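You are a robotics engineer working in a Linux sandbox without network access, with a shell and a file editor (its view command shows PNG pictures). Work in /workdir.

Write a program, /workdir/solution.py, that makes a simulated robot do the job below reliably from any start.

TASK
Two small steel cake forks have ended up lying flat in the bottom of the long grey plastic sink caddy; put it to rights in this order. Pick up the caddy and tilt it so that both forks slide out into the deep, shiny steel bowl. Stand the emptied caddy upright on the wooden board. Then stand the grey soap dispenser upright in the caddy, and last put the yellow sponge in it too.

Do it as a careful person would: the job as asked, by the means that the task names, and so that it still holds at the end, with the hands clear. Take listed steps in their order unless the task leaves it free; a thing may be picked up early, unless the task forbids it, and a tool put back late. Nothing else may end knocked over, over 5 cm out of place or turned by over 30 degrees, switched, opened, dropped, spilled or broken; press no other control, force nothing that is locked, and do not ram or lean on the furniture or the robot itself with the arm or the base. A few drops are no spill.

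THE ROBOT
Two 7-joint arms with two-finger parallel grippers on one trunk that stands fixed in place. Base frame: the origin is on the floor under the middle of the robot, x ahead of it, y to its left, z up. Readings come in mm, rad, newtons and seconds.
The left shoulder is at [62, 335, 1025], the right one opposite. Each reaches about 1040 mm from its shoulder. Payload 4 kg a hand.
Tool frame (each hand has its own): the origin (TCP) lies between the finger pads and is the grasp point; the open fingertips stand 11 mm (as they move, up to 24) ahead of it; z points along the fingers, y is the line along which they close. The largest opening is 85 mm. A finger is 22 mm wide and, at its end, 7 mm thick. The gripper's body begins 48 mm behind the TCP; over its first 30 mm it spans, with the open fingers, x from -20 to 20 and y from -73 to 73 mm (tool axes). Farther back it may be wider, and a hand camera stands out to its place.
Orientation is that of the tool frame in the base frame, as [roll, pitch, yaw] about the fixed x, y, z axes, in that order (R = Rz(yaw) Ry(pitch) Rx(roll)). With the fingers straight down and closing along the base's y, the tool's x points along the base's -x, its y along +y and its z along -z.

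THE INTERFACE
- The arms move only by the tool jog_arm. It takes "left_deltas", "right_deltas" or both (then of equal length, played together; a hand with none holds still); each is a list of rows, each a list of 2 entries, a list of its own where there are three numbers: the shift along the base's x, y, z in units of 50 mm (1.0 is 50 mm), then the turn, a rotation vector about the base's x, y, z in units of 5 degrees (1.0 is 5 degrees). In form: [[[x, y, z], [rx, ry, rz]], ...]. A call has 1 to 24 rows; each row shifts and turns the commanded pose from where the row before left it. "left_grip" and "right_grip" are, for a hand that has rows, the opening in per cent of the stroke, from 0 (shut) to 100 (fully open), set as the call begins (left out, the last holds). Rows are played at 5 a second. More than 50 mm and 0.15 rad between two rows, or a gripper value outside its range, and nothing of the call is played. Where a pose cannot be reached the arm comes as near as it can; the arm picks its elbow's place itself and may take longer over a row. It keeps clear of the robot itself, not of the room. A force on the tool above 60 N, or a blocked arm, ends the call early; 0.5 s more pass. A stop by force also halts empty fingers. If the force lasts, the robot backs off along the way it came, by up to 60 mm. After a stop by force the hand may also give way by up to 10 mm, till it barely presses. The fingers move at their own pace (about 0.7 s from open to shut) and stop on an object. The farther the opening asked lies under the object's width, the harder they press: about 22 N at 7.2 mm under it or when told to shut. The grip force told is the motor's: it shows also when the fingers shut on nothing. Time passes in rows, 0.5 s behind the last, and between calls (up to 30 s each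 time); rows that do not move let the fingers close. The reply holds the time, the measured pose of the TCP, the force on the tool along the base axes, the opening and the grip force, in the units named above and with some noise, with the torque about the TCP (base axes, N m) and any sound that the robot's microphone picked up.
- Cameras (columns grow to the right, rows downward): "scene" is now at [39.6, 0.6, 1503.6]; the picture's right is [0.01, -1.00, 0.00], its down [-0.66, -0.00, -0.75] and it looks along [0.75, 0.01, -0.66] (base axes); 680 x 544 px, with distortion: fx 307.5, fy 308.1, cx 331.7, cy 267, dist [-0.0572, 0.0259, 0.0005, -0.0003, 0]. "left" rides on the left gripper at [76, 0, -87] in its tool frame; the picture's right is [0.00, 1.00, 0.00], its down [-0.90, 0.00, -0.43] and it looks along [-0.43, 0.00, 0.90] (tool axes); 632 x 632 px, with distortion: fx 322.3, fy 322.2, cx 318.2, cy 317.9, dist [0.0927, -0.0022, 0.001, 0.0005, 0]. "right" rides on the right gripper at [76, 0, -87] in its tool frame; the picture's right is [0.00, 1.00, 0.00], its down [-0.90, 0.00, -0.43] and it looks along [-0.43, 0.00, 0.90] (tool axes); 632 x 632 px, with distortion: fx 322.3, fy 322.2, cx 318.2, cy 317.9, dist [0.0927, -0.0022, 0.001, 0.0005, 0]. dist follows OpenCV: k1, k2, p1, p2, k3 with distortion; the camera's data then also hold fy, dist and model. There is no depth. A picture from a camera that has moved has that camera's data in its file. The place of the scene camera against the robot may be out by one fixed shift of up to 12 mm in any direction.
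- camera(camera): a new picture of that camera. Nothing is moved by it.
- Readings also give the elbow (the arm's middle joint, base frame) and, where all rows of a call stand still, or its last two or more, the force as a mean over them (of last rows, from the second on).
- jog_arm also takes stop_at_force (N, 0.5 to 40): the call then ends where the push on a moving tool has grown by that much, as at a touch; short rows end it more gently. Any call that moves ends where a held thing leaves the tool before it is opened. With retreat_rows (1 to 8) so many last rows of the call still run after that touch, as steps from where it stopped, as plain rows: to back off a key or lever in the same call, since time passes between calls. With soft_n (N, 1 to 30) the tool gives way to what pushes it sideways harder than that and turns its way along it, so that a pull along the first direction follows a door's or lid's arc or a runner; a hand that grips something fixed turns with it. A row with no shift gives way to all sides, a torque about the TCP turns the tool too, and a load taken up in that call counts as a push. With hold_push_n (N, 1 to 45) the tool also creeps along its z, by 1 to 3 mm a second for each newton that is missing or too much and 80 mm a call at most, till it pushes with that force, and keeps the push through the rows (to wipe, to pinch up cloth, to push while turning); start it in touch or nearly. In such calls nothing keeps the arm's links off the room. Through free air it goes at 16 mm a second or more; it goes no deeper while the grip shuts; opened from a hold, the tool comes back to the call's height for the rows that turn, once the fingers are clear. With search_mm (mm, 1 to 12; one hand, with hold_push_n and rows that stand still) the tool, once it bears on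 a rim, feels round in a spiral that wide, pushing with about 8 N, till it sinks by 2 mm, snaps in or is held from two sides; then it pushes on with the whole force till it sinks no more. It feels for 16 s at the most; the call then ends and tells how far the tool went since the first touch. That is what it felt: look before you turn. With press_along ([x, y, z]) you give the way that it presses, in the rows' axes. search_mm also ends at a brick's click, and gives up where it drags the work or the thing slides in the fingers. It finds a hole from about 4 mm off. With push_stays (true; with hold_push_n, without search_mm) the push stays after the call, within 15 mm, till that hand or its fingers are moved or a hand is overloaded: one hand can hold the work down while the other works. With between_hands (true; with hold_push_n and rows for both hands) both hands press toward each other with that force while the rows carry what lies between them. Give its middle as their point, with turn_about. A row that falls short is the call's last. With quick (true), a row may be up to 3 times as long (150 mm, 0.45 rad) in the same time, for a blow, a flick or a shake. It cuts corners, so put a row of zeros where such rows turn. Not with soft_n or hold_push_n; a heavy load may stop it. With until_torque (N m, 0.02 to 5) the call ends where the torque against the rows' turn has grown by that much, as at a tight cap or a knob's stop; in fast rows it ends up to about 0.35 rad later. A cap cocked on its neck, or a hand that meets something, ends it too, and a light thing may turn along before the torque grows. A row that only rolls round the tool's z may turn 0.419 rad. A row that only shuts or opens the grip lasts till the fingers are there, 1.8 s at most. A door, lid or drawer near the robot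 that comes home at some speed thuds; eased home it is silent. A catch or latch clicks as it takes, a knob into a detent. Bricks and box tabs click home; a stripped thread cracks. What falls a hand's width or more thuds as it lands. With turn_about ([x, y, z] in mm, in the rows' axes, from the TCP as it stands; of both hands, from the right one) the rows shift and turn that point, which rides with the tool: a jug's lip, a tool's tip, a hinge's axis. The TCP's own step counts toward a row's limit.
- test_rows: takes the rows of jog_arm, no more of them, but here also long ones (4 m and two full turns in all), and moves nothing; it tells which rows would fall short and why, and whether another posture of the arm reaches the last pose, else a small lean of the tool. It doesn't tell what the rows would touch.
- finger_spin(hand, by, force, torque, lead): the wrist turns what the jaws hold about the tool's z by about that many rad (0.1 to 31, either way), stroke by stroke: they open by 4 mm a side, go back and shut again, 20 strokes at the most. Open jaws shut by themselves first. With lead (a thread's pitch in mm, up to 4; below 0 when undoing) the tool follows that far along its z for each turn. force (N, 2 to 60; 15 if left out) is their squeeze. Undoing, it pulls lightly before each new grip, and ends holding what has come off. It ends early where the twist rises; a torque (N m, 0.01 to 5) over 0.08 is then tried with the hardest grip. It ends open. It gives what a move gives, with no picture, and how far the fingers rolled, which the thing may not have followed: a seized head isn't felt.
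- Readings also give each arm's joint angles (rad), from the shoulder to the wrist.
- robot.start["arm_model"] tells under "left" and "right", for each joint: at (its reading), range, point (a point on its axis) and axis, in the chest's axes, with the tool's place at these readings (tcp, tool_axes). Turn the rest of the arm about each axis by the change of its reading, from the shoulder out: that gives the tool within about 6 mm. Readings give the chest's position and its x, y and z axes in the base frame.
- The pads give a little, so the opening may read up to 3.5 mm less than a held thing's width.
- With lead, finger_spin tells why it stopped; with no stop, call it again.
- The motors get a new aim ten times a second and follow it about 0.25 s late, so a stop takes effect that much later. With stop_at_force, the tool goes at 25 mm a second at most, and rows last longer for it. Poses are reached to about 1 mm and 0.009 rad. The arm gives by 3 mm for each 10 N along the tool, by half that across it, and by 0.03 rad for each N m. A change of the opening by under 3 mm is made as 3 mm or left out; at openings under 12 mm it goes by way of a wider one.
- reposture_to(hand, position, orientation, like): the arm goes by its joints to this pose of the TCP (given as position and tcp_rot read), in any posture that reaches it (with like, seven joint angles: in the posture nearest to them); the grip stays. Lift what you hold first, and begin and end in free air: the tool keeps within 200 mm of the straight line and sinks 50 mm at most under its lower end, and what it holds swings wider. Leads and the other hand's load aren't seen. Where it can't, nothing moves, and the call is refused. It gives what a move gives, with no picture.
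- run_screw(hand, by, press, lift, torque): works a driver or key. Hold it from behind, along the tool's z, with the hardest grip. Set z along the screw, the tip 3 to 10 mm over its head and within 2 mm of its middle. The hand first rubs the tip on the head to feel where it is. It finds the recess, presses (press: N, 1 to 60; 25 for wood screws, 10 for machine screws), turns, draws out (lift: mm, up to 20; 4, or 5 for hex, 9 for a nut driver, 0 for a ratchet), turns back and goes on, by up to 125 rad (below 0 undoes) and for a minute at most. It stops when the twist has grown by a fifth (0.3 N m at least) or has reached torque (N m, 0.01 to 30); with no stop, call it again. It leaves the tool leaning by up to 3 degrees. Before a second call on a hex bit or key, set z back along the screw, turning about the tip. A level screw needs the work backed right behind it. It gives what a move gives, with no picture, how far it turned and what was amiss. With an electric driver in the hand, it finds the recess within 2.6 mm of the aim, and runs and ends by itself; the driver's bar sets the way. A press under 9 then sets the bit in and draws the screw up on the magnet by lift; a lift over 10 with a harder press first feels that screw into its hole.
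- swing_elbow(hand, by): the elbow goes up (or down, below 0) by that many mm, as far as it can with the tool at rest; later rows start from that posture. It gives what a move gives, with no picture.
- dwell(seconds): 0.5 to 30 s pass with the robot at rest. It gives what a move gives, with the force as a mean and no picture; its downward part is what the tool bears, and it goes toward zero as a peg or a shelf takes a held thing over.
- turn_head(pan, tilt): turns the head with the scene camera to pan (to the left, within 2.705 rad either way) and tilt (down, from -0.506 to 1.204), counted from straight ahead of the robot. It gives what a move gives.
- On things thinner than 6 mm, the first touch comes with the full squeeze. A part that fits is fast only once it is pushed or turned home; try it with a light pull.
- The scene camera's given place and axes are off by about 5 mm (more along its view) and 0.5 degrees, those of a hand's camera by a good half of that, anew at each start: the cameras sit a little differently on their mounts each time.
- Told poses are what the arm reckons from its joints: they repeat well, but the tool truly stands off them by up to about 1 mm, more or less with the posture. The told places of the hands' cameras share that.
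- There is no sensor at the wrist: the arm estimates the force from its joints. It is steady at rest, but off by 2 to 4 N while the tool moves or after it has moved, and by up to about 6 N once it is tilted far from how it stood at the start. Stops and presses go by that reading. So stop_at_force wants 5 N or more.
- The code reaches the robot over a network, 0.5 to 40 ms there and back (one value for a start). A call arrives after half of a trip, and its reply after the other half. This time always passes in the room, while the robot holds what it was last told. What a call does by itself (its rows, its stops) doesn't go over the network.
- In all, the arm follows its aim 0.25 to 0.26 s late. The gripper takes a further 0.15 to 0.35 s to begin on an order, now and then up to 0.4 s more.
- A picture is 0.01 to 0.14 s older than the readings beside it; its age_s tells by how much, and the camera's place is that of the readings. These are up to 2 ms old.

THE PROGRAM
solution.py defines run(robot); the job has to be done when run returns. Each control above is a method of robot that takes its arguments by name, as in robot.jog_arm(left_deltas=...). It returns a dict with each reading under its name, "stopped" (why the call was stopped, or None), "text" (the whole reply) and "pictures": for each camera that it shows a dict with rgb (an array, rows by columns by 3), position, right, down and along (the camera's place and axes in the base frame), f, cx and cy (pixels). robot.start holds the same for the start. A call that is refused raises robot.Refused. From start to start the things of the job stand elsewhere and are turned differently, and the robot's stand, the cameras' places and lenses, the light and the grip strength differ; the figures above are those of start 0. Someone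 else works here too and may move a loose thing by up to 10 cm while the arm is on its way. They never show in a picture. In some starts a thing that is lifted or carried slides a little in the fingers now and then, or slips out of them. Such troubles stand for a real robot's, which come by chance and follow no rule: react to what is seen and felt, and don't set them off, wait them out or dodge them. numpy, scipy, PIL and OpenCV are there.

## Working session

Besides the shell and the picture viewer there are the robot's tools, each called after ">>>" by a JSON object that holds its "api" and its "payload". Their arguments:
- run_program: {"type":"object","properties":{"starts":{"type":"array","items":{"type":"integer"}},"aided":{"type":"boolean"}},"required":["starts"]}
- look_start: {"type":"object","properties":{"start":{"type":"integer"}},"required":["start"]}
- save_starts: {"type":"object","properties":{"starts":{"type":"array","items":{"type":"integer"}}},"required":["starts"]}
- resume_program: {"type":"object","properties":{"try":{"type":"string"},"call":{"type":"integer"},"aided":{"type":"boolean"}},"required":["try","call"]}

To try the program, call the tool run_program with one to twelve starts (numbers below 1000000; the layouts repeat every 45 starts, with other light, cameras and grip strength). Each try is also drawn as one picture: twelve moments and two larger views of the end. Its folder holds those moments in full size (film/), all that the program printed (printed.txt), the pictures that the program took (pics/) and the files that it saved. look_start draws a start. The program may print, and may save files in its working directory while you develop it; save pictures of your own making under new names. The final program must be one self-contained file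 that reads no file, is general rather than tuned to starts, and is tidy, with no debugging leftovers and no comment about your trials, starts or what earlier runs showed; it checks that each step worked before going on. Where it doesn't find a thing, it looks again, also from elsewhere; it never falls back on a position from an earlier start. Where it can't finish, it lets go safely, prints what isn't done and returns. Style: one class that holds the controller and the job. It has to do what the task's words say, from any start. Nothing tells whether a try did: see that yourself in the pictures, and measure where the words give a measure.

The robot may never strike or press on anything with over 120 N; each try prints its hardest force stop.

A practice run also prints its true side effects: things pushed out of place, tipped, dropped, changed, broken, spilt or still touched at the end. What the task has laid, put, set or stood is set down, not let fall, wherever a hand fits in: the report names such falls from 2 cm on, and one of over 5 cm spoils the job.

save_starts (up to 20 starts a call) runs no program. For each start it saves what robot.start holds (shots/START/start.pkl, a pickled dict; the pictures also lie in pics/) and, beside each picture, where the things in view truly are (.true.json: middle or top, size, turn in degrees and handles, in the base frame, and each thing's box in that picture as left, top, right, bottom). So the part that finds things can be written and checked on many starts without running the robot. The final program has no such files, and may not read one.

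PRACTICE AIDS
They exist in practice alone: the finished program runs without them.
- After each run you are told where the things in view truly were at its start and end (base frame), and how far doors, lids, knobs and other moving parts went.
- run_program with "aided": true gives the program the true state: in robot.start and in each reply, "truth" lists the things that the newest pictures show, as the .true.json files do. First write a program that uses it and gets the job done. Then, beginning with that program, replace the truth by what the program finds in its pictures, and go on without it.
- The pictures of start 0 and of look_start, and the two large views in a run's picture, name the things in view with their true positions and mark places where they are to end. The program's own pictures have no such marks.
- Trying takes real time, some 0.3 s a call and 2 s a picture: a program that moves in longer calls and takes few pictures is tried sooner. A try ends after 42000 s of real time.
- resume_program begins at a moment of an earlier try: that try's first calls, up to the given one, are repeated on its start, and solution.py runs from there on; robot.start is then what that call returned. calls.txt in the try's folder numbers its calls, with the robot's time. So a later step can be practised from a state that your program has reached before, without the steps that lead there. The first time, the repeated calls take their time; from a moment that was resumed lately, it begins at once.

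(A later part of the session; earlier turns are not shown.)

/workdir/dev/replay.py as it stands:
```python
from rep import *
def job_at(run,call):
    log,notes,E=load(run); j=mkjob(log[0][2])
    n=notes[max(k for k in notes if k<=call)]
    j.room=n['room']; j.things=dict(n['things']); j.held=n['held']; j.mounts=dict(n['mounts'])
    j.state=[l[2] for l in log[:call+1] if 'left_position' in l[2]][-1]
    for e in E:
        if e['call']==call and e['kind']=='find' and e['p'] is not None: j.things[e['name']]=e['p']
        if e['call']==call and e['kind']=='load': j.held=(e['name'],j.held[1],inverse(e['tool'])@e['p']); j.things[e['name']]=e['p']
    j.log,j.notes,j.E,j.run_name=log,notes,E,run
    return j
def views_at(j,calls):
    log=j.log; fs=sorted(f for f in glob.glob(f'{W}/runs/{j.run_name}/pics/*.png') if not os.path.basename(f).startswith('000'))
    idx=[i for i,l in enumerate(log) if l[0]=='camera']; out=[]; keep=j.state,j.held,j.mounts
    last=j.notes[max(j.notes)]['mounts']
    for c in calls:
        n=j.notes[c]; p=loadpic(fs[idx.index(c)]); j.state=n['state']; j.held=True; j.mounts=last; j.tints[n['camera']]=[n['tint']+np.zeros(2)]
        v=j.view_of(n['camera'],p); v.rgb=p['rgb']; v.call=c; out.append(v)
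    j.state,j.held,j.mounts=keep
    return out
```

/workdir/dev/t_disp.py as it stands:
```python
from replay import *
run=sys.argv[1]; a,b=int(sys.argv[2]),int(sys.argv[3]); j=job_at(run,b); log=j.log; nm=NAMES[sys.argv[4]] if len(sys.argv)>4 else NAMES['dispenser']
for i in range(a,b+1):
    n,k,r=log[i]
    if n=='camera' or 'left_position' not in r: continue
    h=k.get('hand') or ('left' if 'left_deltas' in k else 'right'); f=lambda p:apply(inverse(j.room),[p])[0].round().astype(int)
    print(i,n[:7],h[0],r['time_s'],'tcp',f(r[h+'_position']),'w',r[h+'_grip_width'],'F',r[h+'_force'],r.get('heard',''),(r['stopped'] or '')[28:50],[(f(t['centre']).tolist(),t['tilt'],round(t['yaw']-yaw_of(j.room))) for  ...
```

```bash
cd /workdir/dev; export OMP_NUM_THREADS=1; for r in 70 71 68; do echo == $r; python rep.py 014_start$r load,lower,options | grep -v 'caddy\|sponge\|MISS' | cut -c1-130; a=$(python rep.py 014_start$r load | grep 'load    disp' | head -1 | awk '{print $1}'); python t_disp.py 014_start$r $a $((a+42)) | cut -c1-160; done
```

```text
== 70
== 014_start70 cpu 50
  65 lower   gap=-1.1 True
  79 options dispenser n=58 5 right [ 0.  0. 72.] 60
  96 load    dispenser v3 w=55 good=[0] seen=0 tilt=0/0 err=[ 1 -1  1] before=[ 1 -1  1] chg=0
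 104 load    dispenser v3 w=29 good=[0] seen=0 tilt=0/17 err=[16  0 17] before=[55  0 -6] chg=46
 107 lower   gap=9.7 True
97 jog_arm r 162.3 tcp [269 125 972] w 54.9 F [2.0, -1.7, -0.2]   [([268, 125, 963], 0, -162)]
98 jog_arm r 164.0 tcp [269 125 972] w 62.3 F [1.8, -2.6, -0.1]   [([268, 126, 963], 0, -162)]
99 jog_arm r 166.1 tcp [ 268  125 1033] w 62.3 F [1.1, -2.2, -4.3]   [([258, 163, 972], 27, -165)]
100 jog_arm r 168.1 tcp [ 269  124 1034] w 28.7 F [1.0, -2.4, -0.4]   [([262, 145, 973], 17, -165)]
101 jog_arm r 169.2 tcp [ 269  125 1054] w 28.7 F [2.1, -2.4, -3.6]   [([263, 145, 993], 17, -165)]
105 jog_arm r 170.1 tcp [ 269  125 1054] w 28.7 F [2.1, -1.9, -3.7]   [([262, 146, 994], 18, -165)]
106 jog_arm r 171.6 tcp [ 269  125 1030] w 28.7 F [0.7, -2.2, -1.1]   [([262, 146, 970], 18, -165)]
107 jog_arm r 173.1 tcp [ 269  126 1028] w 28.7 F [0.8, -2.3, 0.7]  ): the force on the to [([262, 147, 967], 18, -165)]
108 jog_arm r 174.8 tcp [ 269  126 1028] w 46.9 F [0.9, -2.5, 0.6]   [([263, 147, 967], 17, -165)]
109 jog_arm r 176.7 tcp [ 248  210 1077] w 46.9 F [1.0, -3.0, -2.6]   [([236, 258, 1016], 34, -165)]
110 jog_arm r 178.7 tcp [ 248  209 1077] w 84.7 F [0.7, -1.0, -2.5]   [([236, 254, 1015], 32, -165)]
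111 repostu r 180.9 tcp [  98  151 1197] w 84.7 F [1.2, -1.9, -1.1]   [([90, 162, 1146], 20, -151)]
112 repostu r 183.2 tcp [ -95  120 1239] w 84.7 F [2.0, -1.1, 0.0]   [([-110, 132, 1187], 23, -132)]
113 repostu r 185.3 tcp [  56  206 1242] w 84.7 F [0.1, -1.9, -1.0]   [([46, 216, 1193], 24, -138)]
114 repostu r 187.3 tcp [ 199  246 1147] w 84.7 F [0.9, -1.1, -0.6]   [([201, 242, 1102], 21, -149)]
116 repostu r 189.4 tcp [  56  206 1243] w 84.7 F [2.3, -0.6, -1.8]   [([49, 213, 1194], 21, -137)]
117 repostu r 191.4 tcp [ -95  120 1239] w 84.7 F [1.7, -0.5, -0.1]   [([-102, 127, 1188], 18, -132)]
121 repostu r 198.4 tcp [ -50   92 1227] w 84.7 F [-0.8, 0.4, 0.1]   [([-56, 104, 1179], 26, -136)]
122 repostu r 200.4 tcp [  -5   78 1210] w 84.7 F [-0.9, 0.0, 1.1] thud  [([-77, 37, 872], 36, -86)]
123 repostu r 202.5 tcp [  28   72 1203] w 84.7 F [-0.8, 0.3, 0.2] thud, thud, thud  [([-129, 410, 34], 90, 8)]
125 repostu r 204.6 tcp [  -6   77 1211] w 84.7 F [2.1, -1.1, 0.0]   [([-129, 410, 34], 90, 8)]
126 repostu r 206.7 tcp [ -51   91 1230] w 84.7 F [2.8, -1.4, 0.6]   [([-129, 410, 34], 90, 8)]
127 repostu r 208.7 tcp [ -96  120 1240] w 84.7 F [0.7, -1.8, 0.7]   [([-129, 410, 34], 90, 8)]
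128 repostu r 211.8 tcp [  29   26 1427] w 84.7 F [1.5, -3.1, 0.1]   [([-129, 410, 34], 90, 8)]
129 repostu r 214.3 tcp [  51   16 1567] w 84.7 F [2.9, -4.8, 0.4]   [([-129, 410, 34], 90, 8)]
130 repostu r 216.8 tcp [  55   30 1528] w 84.7 F [1.8, -4.4, 2.6]   [([-129, 410, 34], 90, 8)]
131 repostu r 219.3 tcp [ -28  -26 1348] w 84.7 F [1.5, -1.5, 2.7]   [([-129, 410, 34], 90, 8)]
132 repostu r 221.9 tcp [-272  -48 1193] w 84.7 F [1.0, -0.1, 0.7]   [([-129, 410, 34], 90, 8)]
134 repostu r 224.2 tcp [ -95   40 1240] w 84.7 F [-1.5, -2.4, 1.4]   [([-129, 410, 34], 90, 8)]
135 repostu r 228.1 tcp [  70   63 1213] w 84.7 F [-2.0, -1.9, 0.5]   [([-129, 410, 34], 90, 8)]
136 repostu r 230.9 tcp [ 234  287 1155] w 84.7 F [-0.4, -2.1, 1.2]   [([-129, 410, 34], 90, 8)]
138 repostu r 233.0 tcp [  80  160 1234] w 84.7 F [1.6, -0.7, 0.1]   [([-129, 410, 34], 90, 8)]
== 71
== 014_start71 cpu 49
  73 lower   gap=-1.9 True
  90 options dispenser n=42 4 left [ 0.  0. 72.] 60
 104 load    dispenser v3 w=55 good=[0] seen=0 tilt=0/0 err=[1 0 1] before=[1 0 1] chg=0
 112 load    dispenser v3 w=25 good=[0] seen=0 tilt=0/23 err=[ 4 -6 22] before=[ 60  -6 -10] chg=65
 115 lower   gap=-2.6 True
105 jog_arm l 192.9 tcp [507 108 971] w 55.0 F [1.2, -1.6, -2.4]   [([507, 109, 963], 0, -94)]
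106 jog_arm l 194.7 tcp [507 108 970] w 62.8 F [-0.4, -0.5, -2.5]   [([507, 109, 963], 0, -94)]
107 jog_arm l 196.8 tcp [ 507  109 1032] w 62.8 F [0.9, -0.3, -2.5]   [([489, 118, 967], 18, -92)]
108 jog_arm l 198.7 tcp [ 507  109 1034] w 24.6 F [0.1, 0.4, -0.5]   [([487, 116, 968], 23, -105)]
109 jog_arm l 199.8 tcp [ 507  109 1052] w 24.6 F [0.9, -0.3, -5.3]   [([487, 116, 986], 23, -105)]
113 jog_arm l 200.9 tcp [ 508  109 1052] w 24.6 F [1.0, 0.3, -5.2]   [([487, 116, 986], 23, -105)]
114 jog_arm l 201.8 tcp [ 507  109 1048] w 24.6 F [1.2, -0.2, -6.0]   [([487, 116, 983], 23, -105)]
115 jog_arm l 204.7 tcp [ 507  108 1033] w 24.6 F [1.7, 0.0, -1.0]  ): the force on the to [([487, 116, 968], 23, -105)]
116 jog_arm l 206.4 tcp [ 507  108 1033] w 31.2 F [-0.4, -0.6, -0.7]   [([486, 115, 968], 23, -105)]
117 jog_arm l 208.7 tcp [ 507  108 1019] w 31.2 F [1.1, 0.2, -2.1]   [([481, 121, 967], 17, -105)]
118 jog_arm l 211.2 tcp [ 507  108 1019] w 43.3 F [0.4, -0.7, -2.1]   [([480, 120, 967], 17, -105)]
119 jog_arm l 213.1 tcp [ 436  159 1068] w 43.3 F [1.6, -0.8, -6.2]   [([417, 181, 1003], 21, -111)]
120 jog_arm l 215.0 tcp [ 436  158 1068] w 85.0 F [0.0, -0.3, -4.4]   [([416, 183, 1003], 23, -110)]
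121 repostu l 217.5 tcp [ 234  107 1143] w 85.0 F [1.2, -1.9, -4.0]   [([216, 136, 1087], 32, -128)]
122 repostu l 219.9 tcp [  -8  160 1234] w 85.0 F [0.5, -0.9, -2.5] thud, thud  [([281, 411, 783], 82, 80)]
123 repostu l 222.1 tcp [  68  382 1222] w 85.0 F [0.4, -2.1, -1.9]   [([280, 440, 776], 89, 76)]
124 repostu l 224.3 tcp [  21  524 1239] w 85.0 F [1.5, -0.5, -3.1]   [([280, 440, 776], 89, 76)]
125 repostu l 226.7 tcp [  84  373 1292] w 85.0 F [0.2, -0.5, -2.2]   [([280, 440, 776], 89, 76)]
126 repostu l 229.1 tcp [   7  151 1308] w 85.0 F [0.3, -0.3, -1.7]   [([280, 440, 776], 89, 76)]
127 repostu l 231.9 tcp [ 326  158 1105] w 85.0 F [0.0, 0.0, -1.6]   [([280, 440, 776], 89, 76)]
129 repostu l 234.7 tcp [ 125  153 1263] w 85.0 F [2.0, -0.2, -2.7]   [([280, 440, 776], 89, 76)]
130 repostu l 237.2 tcp [ 138  398 1244] w 85.0 F [0.5, -1.1, -2.6]   [([280, 440, 776], 89, 76)]
131 repostu l 239.7 tcp [  20  524 1240] w 85.0 F [1.5, -0.6, -2.3]   [([280, 440, 776], 89, 76)]
135 repostu l 247.3 tcp [ 139  366 1263] w 85.0 F [0.3, -1.5, -2.1]   [([280, 440, 776], 89, 76)]
136 repostu l 249.7 tcp [  68   88 1203] w 85.0 F [0.7, -0.1, -2.8]   [([280, 440, 776], 89, 76)]
138 repostu l 252.3 tcp [ 141  368 1260] w 85.0 F [-0.1, -1.2, -1.9]   [([280, 440, 776], 89, 76)]
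139 repostu l 254.7 tcp [  21  524 1240] w 85.0 F [2.5, -0.6, -0.7]   [([280, 440, 776], 89, 76)]
140 repostu r 258.4 tcp [-287  -87 1194] w 85.0 F [-0.3, -1.2, 0.0]   [([280, 440, 776], 89, 76)]
142 repostu r 261.6 tcp [-489   15 1240] w 85.0 F [1.4, -0.8, 0.3]   [([280, 440, 776], 89, 76)]
143 repostu l 264.9 tcp [  93  440 1203] w 85.0 F [1.2, -1.4, -2.4]   [([280, 440, 776], 89, 76)]
144 repostu l 267.1 tcp [ 107  306 1181] w 85.0 F [0.9, -0.9, -2.4]   [([280, 440, 776], 89, 76)]
145 repostu l 271.5 tcp [ 207  221 1155] w 85.0 F [1.1, -1.1, -2.0]   [([280, 440, 776], 89, 76)]
== 68
== 014_start68 cpu 56
  72 lower   gap=-0.0 True
  92 options dispenser n=48 3 left [ 0.  0. 72.] 70
 107 load    dispenser v3 w=55 good=[0] seen=0 tilt=0/0 err=[ 0 -1  0] before=[ 0 -1  0] chg=0
 115 load    dispenser v3 w=23 good=[0] seen=0 tilt=0/0 err=[-2  0  0] before=[ 57   0 -21] chg=63
 122 load    dispenser v3 w=23 good=[0] seen=0 tilt=0/0 err=[-2  0  0] before=[-2  0  0] chg=0
 126 lower   gap=-1.8 True
 169 lower   gap=-3.5 True
108 jog_arm l 204.2 tcp [388 112 973] w 55.2 F [1.8, 1.0, -0.6]   [([388, 112, 963], 0, -224)]
109 jog_arm l 206.0 tcp [388 112 972] w 61.9 F [1.5, 0.8, -0.9]   [([388, 112, 963], 0, -224)]
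110 jog_arm l 208.1 tcp [ 388  112 1034] w 61.9 F [2.0, 1.6, -1.9]   [([388, 112, 963], 0, -224)]
111 jog_arm l 210.2 tcp [ 388  112 1034] w 23.3 F [1.9, 2.4, -1.7]   [([389, 112, 963], 0, -225)]
112 jog_arm l 211.4 tcp [ 388  112 1054] w 23.3 F [1.9, 2.0, -4.2]   [([389, 112, 982], 0, -225)]
116 jog_arm l 212.7 tcp [ 388  112 1054] w 23.3 F [1.8, 2.0, -4.2]   [([389, 112, 982], 0, -225)]
117 jog_arm l 214.6 tcp [ 387  112 1186] w 23.3 F [1.5, 1.3, -5.0]   [([388, 111, 1114], 1, -225)]
118 jog_arm l 219.9 tcp [ -88  -80 1186] w 23.3 F [0.6, 0.7, -4.8]   [([-87, -80, 1114], 0, 104)]
119 jog_arm l 220.8 tcp [-108  -88 1187] w 23.3 F [2.0, 0.4, -5.9]   [([-108, -89, 1115], 0, 103)]
123 jog_arm l 223.2 tcp [-108  -88 1186] w 23.3 F [0.9, 1.5, -6.4]   [([-108, -88, 1114], 1, 102)]
124 jog_arm l 228.5 tcp [-108  -88 1071] w 23.3 F [0.7, 0.9, -4.5]   [([-107, -88, 999], 1, 103)]
125 jog_arm l 229.2 tcp [-108  -88 1067] w 23.3 F [1.4, 0.6, -4.9]   [([-107, -88, 995], 1, 103)]
126 jog_arm l 232.3 tcp [-108  -88 1052] w 23.3 F [1.2, 1.5, -3.5]  ): the force on the to [([-107, -88, 981], 0, 102)]
127 jog_arm l 234.0 tcp [-108  -88 1052] w 29.3 F [1.7, 1.5, -3.3]   [([-106, -88, 980], 0, 100)]
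128 jog_arm l 235.6 tcp [-106  -88 1040] w 29.5 F [0.7, 1.8, 0.5]   [([-106, -88, 980], 0, 100)]
129 jog_arm l 237.3 tcp [-108  -88 1038] w 42.5 F [0.0, 1.5, -2.8]   [([-106, -88, 980], 0, 100)]
130 jog_arm l 239.3 tcp [-126    4 1072] w 42.5 F [0.9, 0.8, -2.8]   [([-106, -88, 980], 0, 100)]
131 jog_arm l 241.2 tcp [-126    4 1072] w 84.7 F [0.9, 1.0, -2.6]   [([-106, -88, 980], 0, 100)]
132 repostu l 243.5 tcp [  33   92 1095] w 84.7 F [2.0, 1.4, -2.7]   [([-106, -88, 980], 0, 100)]
133 repostu l 245.8 tcp [ 121  238 1133] w 84.7 F [1.6, 0.6, -2.0]   [([-106, -88, 980], 0, 100)]
134 repostu l 248.2 tcp [ 114  394 1184] w 84.7 F [0.8, 0.9, -2.8]   [([-106, -88, 980], 0, 100)]
135 repostu l 250.4 tcp [  21  522 1240] w 84.7 F [1.8, 0.4, -3.8]   [([-106, -88, 980], 0, 100)]
136 repostu r 252.2 tcp [-409  -92 1228] w 85.2 F [0.6, 0.6, -0.2]   [([-106, -88, 980], 0, 100)]
137 repostu r 254.2 tcp [-242 -123 1165] w 85.2 F [0.5, -1.0, -0.1]   [([-106, -88, 980], 0, 100)]
139 repostu r 256.2 tcp [-409  -92 1228] w 85.2 F [2.3, 0.0, 0.9]   [([-106, -88, 980], 0, 100)]
140 repostu r 257.9 tcp [-490   14 1240] w 85.2 F [0.7, -1.8, 0.4]   [([-106, -88, 980], 0, 100)]
144 jog_arm r 266.5 tcp [-490   14 1240] w 80.4 F [0.5, -1.8, 0.1]   [([-106, -88, 980], 0, 100)]
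145 repostu r 269.6 tcp [-183 -199 1294] w 80.4 F [-0.1, -1.1, 0.6]   [([-106, -88, 980], 0, 100)]
146 repostu r 272.3 tcp [ 165 -137 1168] w 80.4 F [-0.6, -0.9, 3.4]   [([-106, -88, 980], 0, 100)]
147 repostu r 274.6 tcp [ 129 -266 1186] w 80.4 F [-0.4, 0.9, 1.2]   [([-106, -88, 980], 0, 100)]
148 repostu r 276.9 tcp [  56 -284 1113] w 80.4 F [0.1, -0.2, 2.2]   [([-106, -88, 980], 0, 100)]
149 repostu r 280.0 tcp [   2 -181 1012] w 80.4 F [0.8, 0.7, -1.1]   [([-106, -88, 980], 0, 100)]
```

```bash
cd /workdir; ls; wc -l src/*; cat build.sh
```

```text
build.sh
dev
pics
runs
shots
solution.py
src
start0
  327 src/00_head.py
  261 src/05_view.py
  158 src/10_ctl.py
  344 src/20_plan.py
   34 src/30_aided.py
  157 src/30_see.py
  356 src/40_job.py
    3 src/90_tail.py
   38 src/91_devtail.py
   27 src/92_mishaps.py
 1705 total
#!/bin/sh
cd /workdir/src
case $1 in
aided) cat 00_head.py 10_ctl.py 20_plan.py 30_aided.py 40_job.py 91_devtail.py ;;
dev) cat 00_head.py 05_view.py 10_ctl.py 20_plan.py 30_see.py 40_job.py 91_devtail.py ;;
test) cat 00_head.py 05_view.py 10_ctl.py 20_plan.py 30_see.py 40_job.py 91_devtail.py 92_mishaps.py ;;
final) cat 00_head.py 05_view.py 10_ctl.py 20_plan.py 30_see.py 40_job.py 90_tail.py ;;
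esac > ../solution.py
```

```bash
cd /workdir; cat src/40_job.py
```

```text
    # ----------------------------------------------------------------------------- looking

    def look_at(self, point, distance, views=()):
        """Views of a point by a hand, from another side than the views given: one or none."""
        heading, lean = combinations(range(0, 360, 30), (5, 20, 35, 48))
        tools = tool_pose(point, heading, lean) @ pose((-60, 0, 87 - distance))
        extra = 0.1 * lean
        for view in views:
            extra += (8 - np.linalg.norm(tools[:, :3, 3] - view.frame[:3, 3], axis=1) / 35).clip(0)
        hand = self.go_to_best(HANDS, tools, extra)
        if not hand:
            return []
        view = self.snap(hand)
        self.rest(hand)
        return [view]

    def overview(self):
        return [self.snap(camera) for camera in CAMERAS]

    def register(self):
        """Finds the kitchen's frame with the head's camera, looking round if it has to."""
        self.room = self.find_room(self.view_of("scene", self.robot.start["pictures"]["scene"]))
        if self.room is not None:
            return
        for pan in (0.0, -0.6, 0.6, -1.2, 1.2):
            self.call("turn_head", pan=pan, tilt=0.75)
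            self.room = self.find_room(self.snap("scene"))
            if self.room is not None:
                x, y, _ = apply(self.room, SURVEY)[0]
                self.call("turn_head", pan=float(np.arctan2(y, x)), tilt=0.75)
                return
        raise GiveUp("cannot find the counter")

    def survey(self):
        """Measures the cameras' mounts, the kitchen's frame and the places of all the things."""
        self.register()
        for hand in HANDS:
            self.rest(hand)
        head, *views = self.overview()
        for point in apply(self.room, SURVEY[:3]):
            views += self.look_at(point, 400)
        for hand in HANDS:
            self.calibrate_hand([view for view in views if view.camera == hand])
        self.room = refine(views, marks_of("room"), self.room, self.room, (0, 0, 0.02, 15, 15, 0),
                           (25, 18, 12, 8, 5, 4))
        for name in PARTS:
            self.locate(name, views)
        self.calibrate_head(head)
        pump = apply(self.things["dispenser"], [(0, 0, 155)])
        if not any(sample(view, pump)[3] > 0.99 for view in views):
            self.locate("dispenser", self.look_at(pump[0] - (0, 0, 60), 400) + views)

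    def update(self, name, views):
        """Brings a thing's place up to date if the views show it; tells whether they do."""
        place = self.find(name, views, self.things.get(name))
        if place is not None:
            self.things[name] = place
        return place is not None

    def locate(self, name, views):
        """Like update, but looks again, first near the old place and then all over the counter."""
        if self.update(name, views):
            return
        prior, looks = self.things.pop(name, None), []
        near = [apply(prior, [(0, 0, 40)])[0]] * 2 if prior is not None else []
        for number, point in enumerate([*near, *apply(self.room, SURVEY)]):
            looks += self.look_at(point, 400, looks)
            place = self.find(name, looks[-2:], prior if number < len(near) else None) if looks else None
            if place is not None:
                self.things[name] = place
                return
        raise GiveUp(f"cannot find the {name}")

    def has_moved(self, name, views, tolerance):
        """Whether a thing is off the place where it was last seen, as far as the views can tell."""
        corners = combinations((-40, 40), (-20, 20), (0,)).T if name != "bowl" else [(0, 0, 0)]
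        before = apply(self.things[name], corners)
        if not self.update(name, views) and self.is_in_sight(name, views):
            raise Mishap(f"the {name} is no longer there")
        return np.linalg.norm(apply(self.things[name], corners) - before, axis=1).max() > tolerance

    def review(self, name):
        """Looks at a thing from close by and brings all places up to date; gives the close views."""
        close = self.look_at(apply(self.things.get(name, self.origin), [(0, 0, 40)])[0], 330)
        views = close + self.overview()
        for other in PARTS:
            needed = other in (name, SUPPORTS[name]) or other == "bowl" and not self.poured
            (self.locate if needed else self.update)(other, views)
        return close

    def is_holding(self, name, hand):
        return self.opening(hand) > HOLDS[name].least and self.state[hand + "_grip_force"] > 2

    def hangs_by_neck(self):
        name, hand, _ = self.held
        return name == "dispenser" and self.opening(hand) < NECK_WIDTH + 2 and not is_tipped(self.things[name])

    def check_load(self):
        """Makes sure that the thing is still well held and measures how; gives the views taken."""
        name, hand, grip = self.held
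        if not self.is_holding(name, hand):
            self.held = None
            self.grip(hand, width_between_pads(name, grip) + HOLDS[name].release)
            self.creep(hand, glide(self.tool(hand), backed(self.tool(hand), STANDOFF), 4), 15, absent=(name,))
            del self.things[name]
            raise Mishap(f"the {name} slipped out")
        views = self.overview()
        self.held = name, hand, self.measure_load(views)
        self.things[name], self.width = self.tool(hand) @ self.held[2], self.opening(hand)
        if np.linalg.norm((inverse(self.held[2]) - inverse(grip))[:3, 3]) > 20 and not self.hangs_by_neck():
            raise Mishap(f"the {name} slid in the fingers")
        return views

    # ----------------------------------------------------------------------------- the job

    @staticmethod
    def grips_for(name, grasps):
        """The thing's poses in the tool frame; the caddy's x points away from the hand."""
        grips = inverse(grasps)
        return grips @ pose(yaw=180.0 * (grasps[..., 0, 3] > 0)) if name == "caddy" else grips

    def options_for(self, name, spares=()):
        """Ways to take a thing and do its errand, or bring it to a spare place, the best first."""
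        def onward(hand, q, tools, grasps):
            start = hand, q, tools, self.grips_for(name, grasps)
            if name == "caddy" and not self.poured and not spares:
                return self.plan_pour(*start)[0]
            return np.min([self.plan_delivery(*start, name, goals)[0] for goals in spares or [None]], axis=0)

        options = []
        for grasps, liking, opening in self.grasps(name):
            tools = self.things[name] @ grasps
            for tried in self.tried:
                liking = liking + 12 * ((np.linalg.norm((tools - tried)[:, :3, 3], axis=1) < 20)
                                        & (np.linalg.norm(turn_between(tried, tools), axis=1) < 0.3))
            options += self.plan_grasp(name, grasps, liking, opening, onward)
        return sorted(options, key=lambda option: option[0])

    def rate_ends(self):
        """Prices each end of the caddy for the dispenser by how well the sponge goes in after it."""
        dispenser, costs = self.things["dispenser"], []
        for end in (1, -1):
            self.things["dispenser"] = self.things["caddy"] @ pose((end * DISPENSER_SEAT, 0, CADDY_WALL), 90)
            options = self.options_for("sponge")
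            costs.append(min(options[0][0], 70) if options else 100)
        self.things["dispenser"], self.end_costs = dispenser, np.array(costs) - min(costs)

    def pick_up(self, name, options):
        """Takes a thing in one of some ways and lifts it clear of where it stood."""
        for _, hand, q, grasp, opening in options[:6]:
            if self.travel(hand, q, opening):
                break
        else:
            raise Mishap(f"no way to reach the {name}")
        self.tried.append(self.things[name] @ grasp)
        standoff = self.tool(hand)
        try:
            self.close_on(name, hand, grasp)
        except Mishap:
            self.grip(hand, opening)
            self.follow(hand, standoff, stride=15)
            raise
        self.held = name, hand, self.grips_for(name, inverse(self.things[name]) @ self.tool(hand))
        self.origin, self.width = self.tool(hand) @ self.held[2], self.opening(hand)
        self.creep(hand, [shifted(self.tool(hand), (0, 0, 35))], 8, near=tuple(self.things), absent=(name,))
        self.check_load()

    def close_on(self, name, hand, grasp):
        """Goes in along the fingers, looking twice more on the way, and shuts them on a thing."""
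        planned = self.things[name]
        goal = planned @ grasp
        for distance in (STANDOFF, 40):
            if not self.follow(hand, backed(goal, distance), stride=20):
                raise Mishap(f"the way to the {name} is blocked")
            place = self.find(name, [self.snap(hand)], self.things[name])
            if place is None:
                raise Mishap(f"the {name} is no longer there")
            self.things[name] = place
            change = inverse(planned) @ place
            if np.linalg.norm(change[:3, 3]) > 20 or abs(yaw_of(change)) > (30 if name == "dispenser" else 12):
                raise Mishap(f"the {name} has moved")
            goal = (place @ pose(yaw=-yaw_of(change)) if name == "dispenser" else place) @ grasp
        if not self.follow(hand, np.array([backed(goal, 35), goal]), stride=5, stop_at_force=12):
            raise Mishap(f"the fingers ran into something at the {name}")
        self.grip(hand, HOLDS[name].squeeze)
        if not self.is_holding(name, hand):
            raise Mishap(f"the fingers missed the {name}")

    def carry(self, path):
        """Takes the held thing up and then across, but no farther once it stirs in the fingers."""
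        name, hand, _ = self.held
        return all(self.follow(hand, leg, stride=22, sweep=0.08) and self.is_holding(name, hand)
                   and abs(self.opening(hand) - self.width) < 3 for leg in (self.tool(hand), path[:3], path[3:]))

    def pour(self):
        """Tilts the held caddy over the bowl until no fork is left in it."""
        _, hand, _ = self.held
        for _ in range(5):
            cost, paths, headings = self.plan_pour(
                hand, self.joints(hand)[None], self.tool(hand)[None], self.held[2][None])
            if cost[0] >= UNFIT:
                raise Mishap("no way to the bowl")
            arrived = self.carry(paths[0, :-1])
            if not self.has_moved("bowl", self.check_load(), 20) and arrived:
                break
        else:
            raise Mishap("cannot bring the caddy to the bowl")
        self.tilt(headings[0], POUR_TILTS[:2])
        self.poured = self.tilt(headings[0], POUR_TILTS[2:])
        away_from_fingers = 1 if inverse(self.held[2])[1, 3] > 0 else -1
        for cant in (20, 10, -15, 0):
            cants = cant * away_from_fingers * np.hanning(len(SHAKE_TILTS)) ** 0.3
            self.poured = self.poured or self.tilt(headings[0], SHAKE_TILTS, cants)
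        if not self.poured:
            raise Mishap("the forks stay in the caddy")
        clear = shifted(self.tool(hand), pose(yaw=headings[0])[:3, 0] * -30)  # of a fork that leans on the lip
        self.creep(hand, [clear], 6, load=("caddy", self.held[2]))

    def tilt(self, heading, tilts, cants=0.0):
        """Tilts the caddy over the bowl, as far as there is room; tells whether that emptied it."""
        _, hand, grip = self.held
        self.creep(hand, self.pouring_poses(heading, tilts, cants) @ inverse(grip), 8, load=("caddy", grip))
        self.call("dwell", seconds=0.7)
        view = self.check_load()[CAMERAS.index(hand)]
        return tilt_of(self.things["caddy"]) > 85 and not self.sees_forks(self.things["caddy"], view)

    def way_to(self, goals):
        """The cost and the tool's path to take the held thing to its place or to other goals."""
        name, hand, grip = self.held
        cost, paths = self.plan_delivery(hand, self.joints(hand)[None], self.tool(hand)[None], grip[None], name, goals)
        return cost[0], paths[0]

    def deliver(self, goals=None):
        """Carries the held thing to its place or to other goals, lowers it and lets it go."""
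        name, aside = self.held[0], np.zeros(3)
        support = SUPPORTS[name]
        for _ in range(6):
            cost, path = self.way_to(goals)
            if cost >= UNFIT:
                break
            goal = path[-1] @ self.held[2]
            arrived = self.carry(path[:-3])
            views = self.check_load()
            if not goals:
                before = self.things[support]
                if self.has_moved(support, views, 15):
                    continue
                goal = self.things[support] @ inverse(before) @ goal
            if arrived:
                if self.lower(shifted(goal, aside), 30):
                    return self.let_go(shifted(goal, aside))
                aside[:2] = self.random.uniform(-8, 8, 2)
        raise Mishap(f"cannot set the {name} down")

    def lower(self, goal, slack):
        """Lowers the held thing till it stands; if that is over slack mm early, lifts it again."""
        name, hand, grip = self.held
        end = goal @ inverse(grip)
        above = shifted(end, (0, 0, max(self.tool(hand)[2, 3] - end[2, 3], 12)))
        self.follow(hand, above, stride=10, sweep=0.04)
        if self.follow(hand, shifted(end, (0, 0, 12)), stride=5, stop_at_force=10):
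            self.follow(hand, shifted(end, (0, 0, -8)), stride=2, stop_at_force=7)
        if self.tool(hand)[2, 3] - end[2, 3] < slack:
            return True
        self.follow(hand, above, stride=10)
        self.check_load()
        return False

    def let_go(self, place):
        """Opens the fingers round the held thing, which stands at a place, and backs them away."""
        name, hand, grip = self.held
        if self.hangs_by_neck():  # the nozzle may rest on a finger
            self.grip(hand, self.opening(hand) + 6)
            self.follow(hand, shifted(self.tool(hand), (0, 0, -14)), stride=3, stop_at_force=6)
        self.things[name], self.origin, self.held = place, place, None
        self.grip(hand, max(width_between_pads(name, grip), self.width) + HOLDS[name].release)
        self.follow(hand, backed(self.tool(hand), STANDOFF), stride=15)

    def set_aside(self):
        """Sets the held thing down on the open part of the counter that is easiest to get to."""
        self.deliver(min(self.spare_places(self.held[0]), key=lambda goals: self.way_to(goals)[0]))

    def put_back(self):
        """Sets the held thing down where it came from, if it is still over that place, or else aside."""
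        _, hand, grip = self.held
        offset = (self.tool(hand) @ grip - self.origin)[:3, 3]
        if np.hypot(*offset[:2]) < 30 and (offset[2] < 8 or self.lower(self.origin, np.inf)):
            self.let_go(self.origin)
        else:
            self.set_aside()

    def make_safe(self):
        """Sets down what is held, which then has to be found anew, and takes both hands away."""
        if self.held:
            name, hand, _ = self.held
            try:
                self.put_back()
            except Mishap:
                if self.held:
                    drop = lowest(self.things[name], name) - COUNTER
                    self.follow(hand, shifted(self.tool(hand), (0, 0, -drop)), stride=5, stop_at_force=7)
                    self.let_go(self.tool(hand) @ self.held[2])
            self.things.pop(name, None)
        for hand in HANDS:
            self.rest(hand)

    def is_placed(self, name):
        """Whether a thing, as last seen, stands where the job wants it."""
        within = inverse(self.things[SUPPORTS[name]]) @ self.things[name]
        x, y, z = apply(within, [(0, 0, 15)])[0]
        if name == "caddy":
            return self.poured and np.hypot(x, y) < 35 and tilt_of(within) < 8
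        return abs(x) < 80 and abs(y) < 25 and z < 45 and (name == "sponge" or tilt_of(within) < 10)

    def attempt(self, name):
        """Does a thing's errand; if it lies too awkwardly for that, first moves it into the open."""
        self.origin = self.things[name]
        if name == "dispenser":
            self.rate_ends()
        options = self.options_for(name)
        if not options:
            self.pick_up(name, self.options_for(name, self.spare_places(name)))
            return self.set_aside()
        self.pick_up(name, options)
        if name == "caddy" and not self.poured:
            self.pour()
        self.deliver()

    def errand(self, name):
        """Takes a thing to its place and looks whether it is there, trying again after mishaps."""
        for _ in range(8):
            try:
                self.attempt(name)
            except Mishap as mishap:
                print(f"Trying again: {mishap}.")
            self.make_safe()
            close = self.review(name)
            if name == "caddy" and any(self.sees_forks(self.things[name], view) for view in close):
                self.poured = False
            if self.is_placed(name):
                return
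        raise GiveUp(f"the {name} is not in its place")

    def run(self):
        try:
            self.survey()
            for name in HOLDS:
                self.errand(name)
            for name in HOLDS:
                if not self.is_placed(name):
                    raise GiveUp(f"the {name} did not stay in its place")
        except GiveUp as trouble:
            print("Not done:", trouble)
        if self.room is not None:
            self.make_safe()
```

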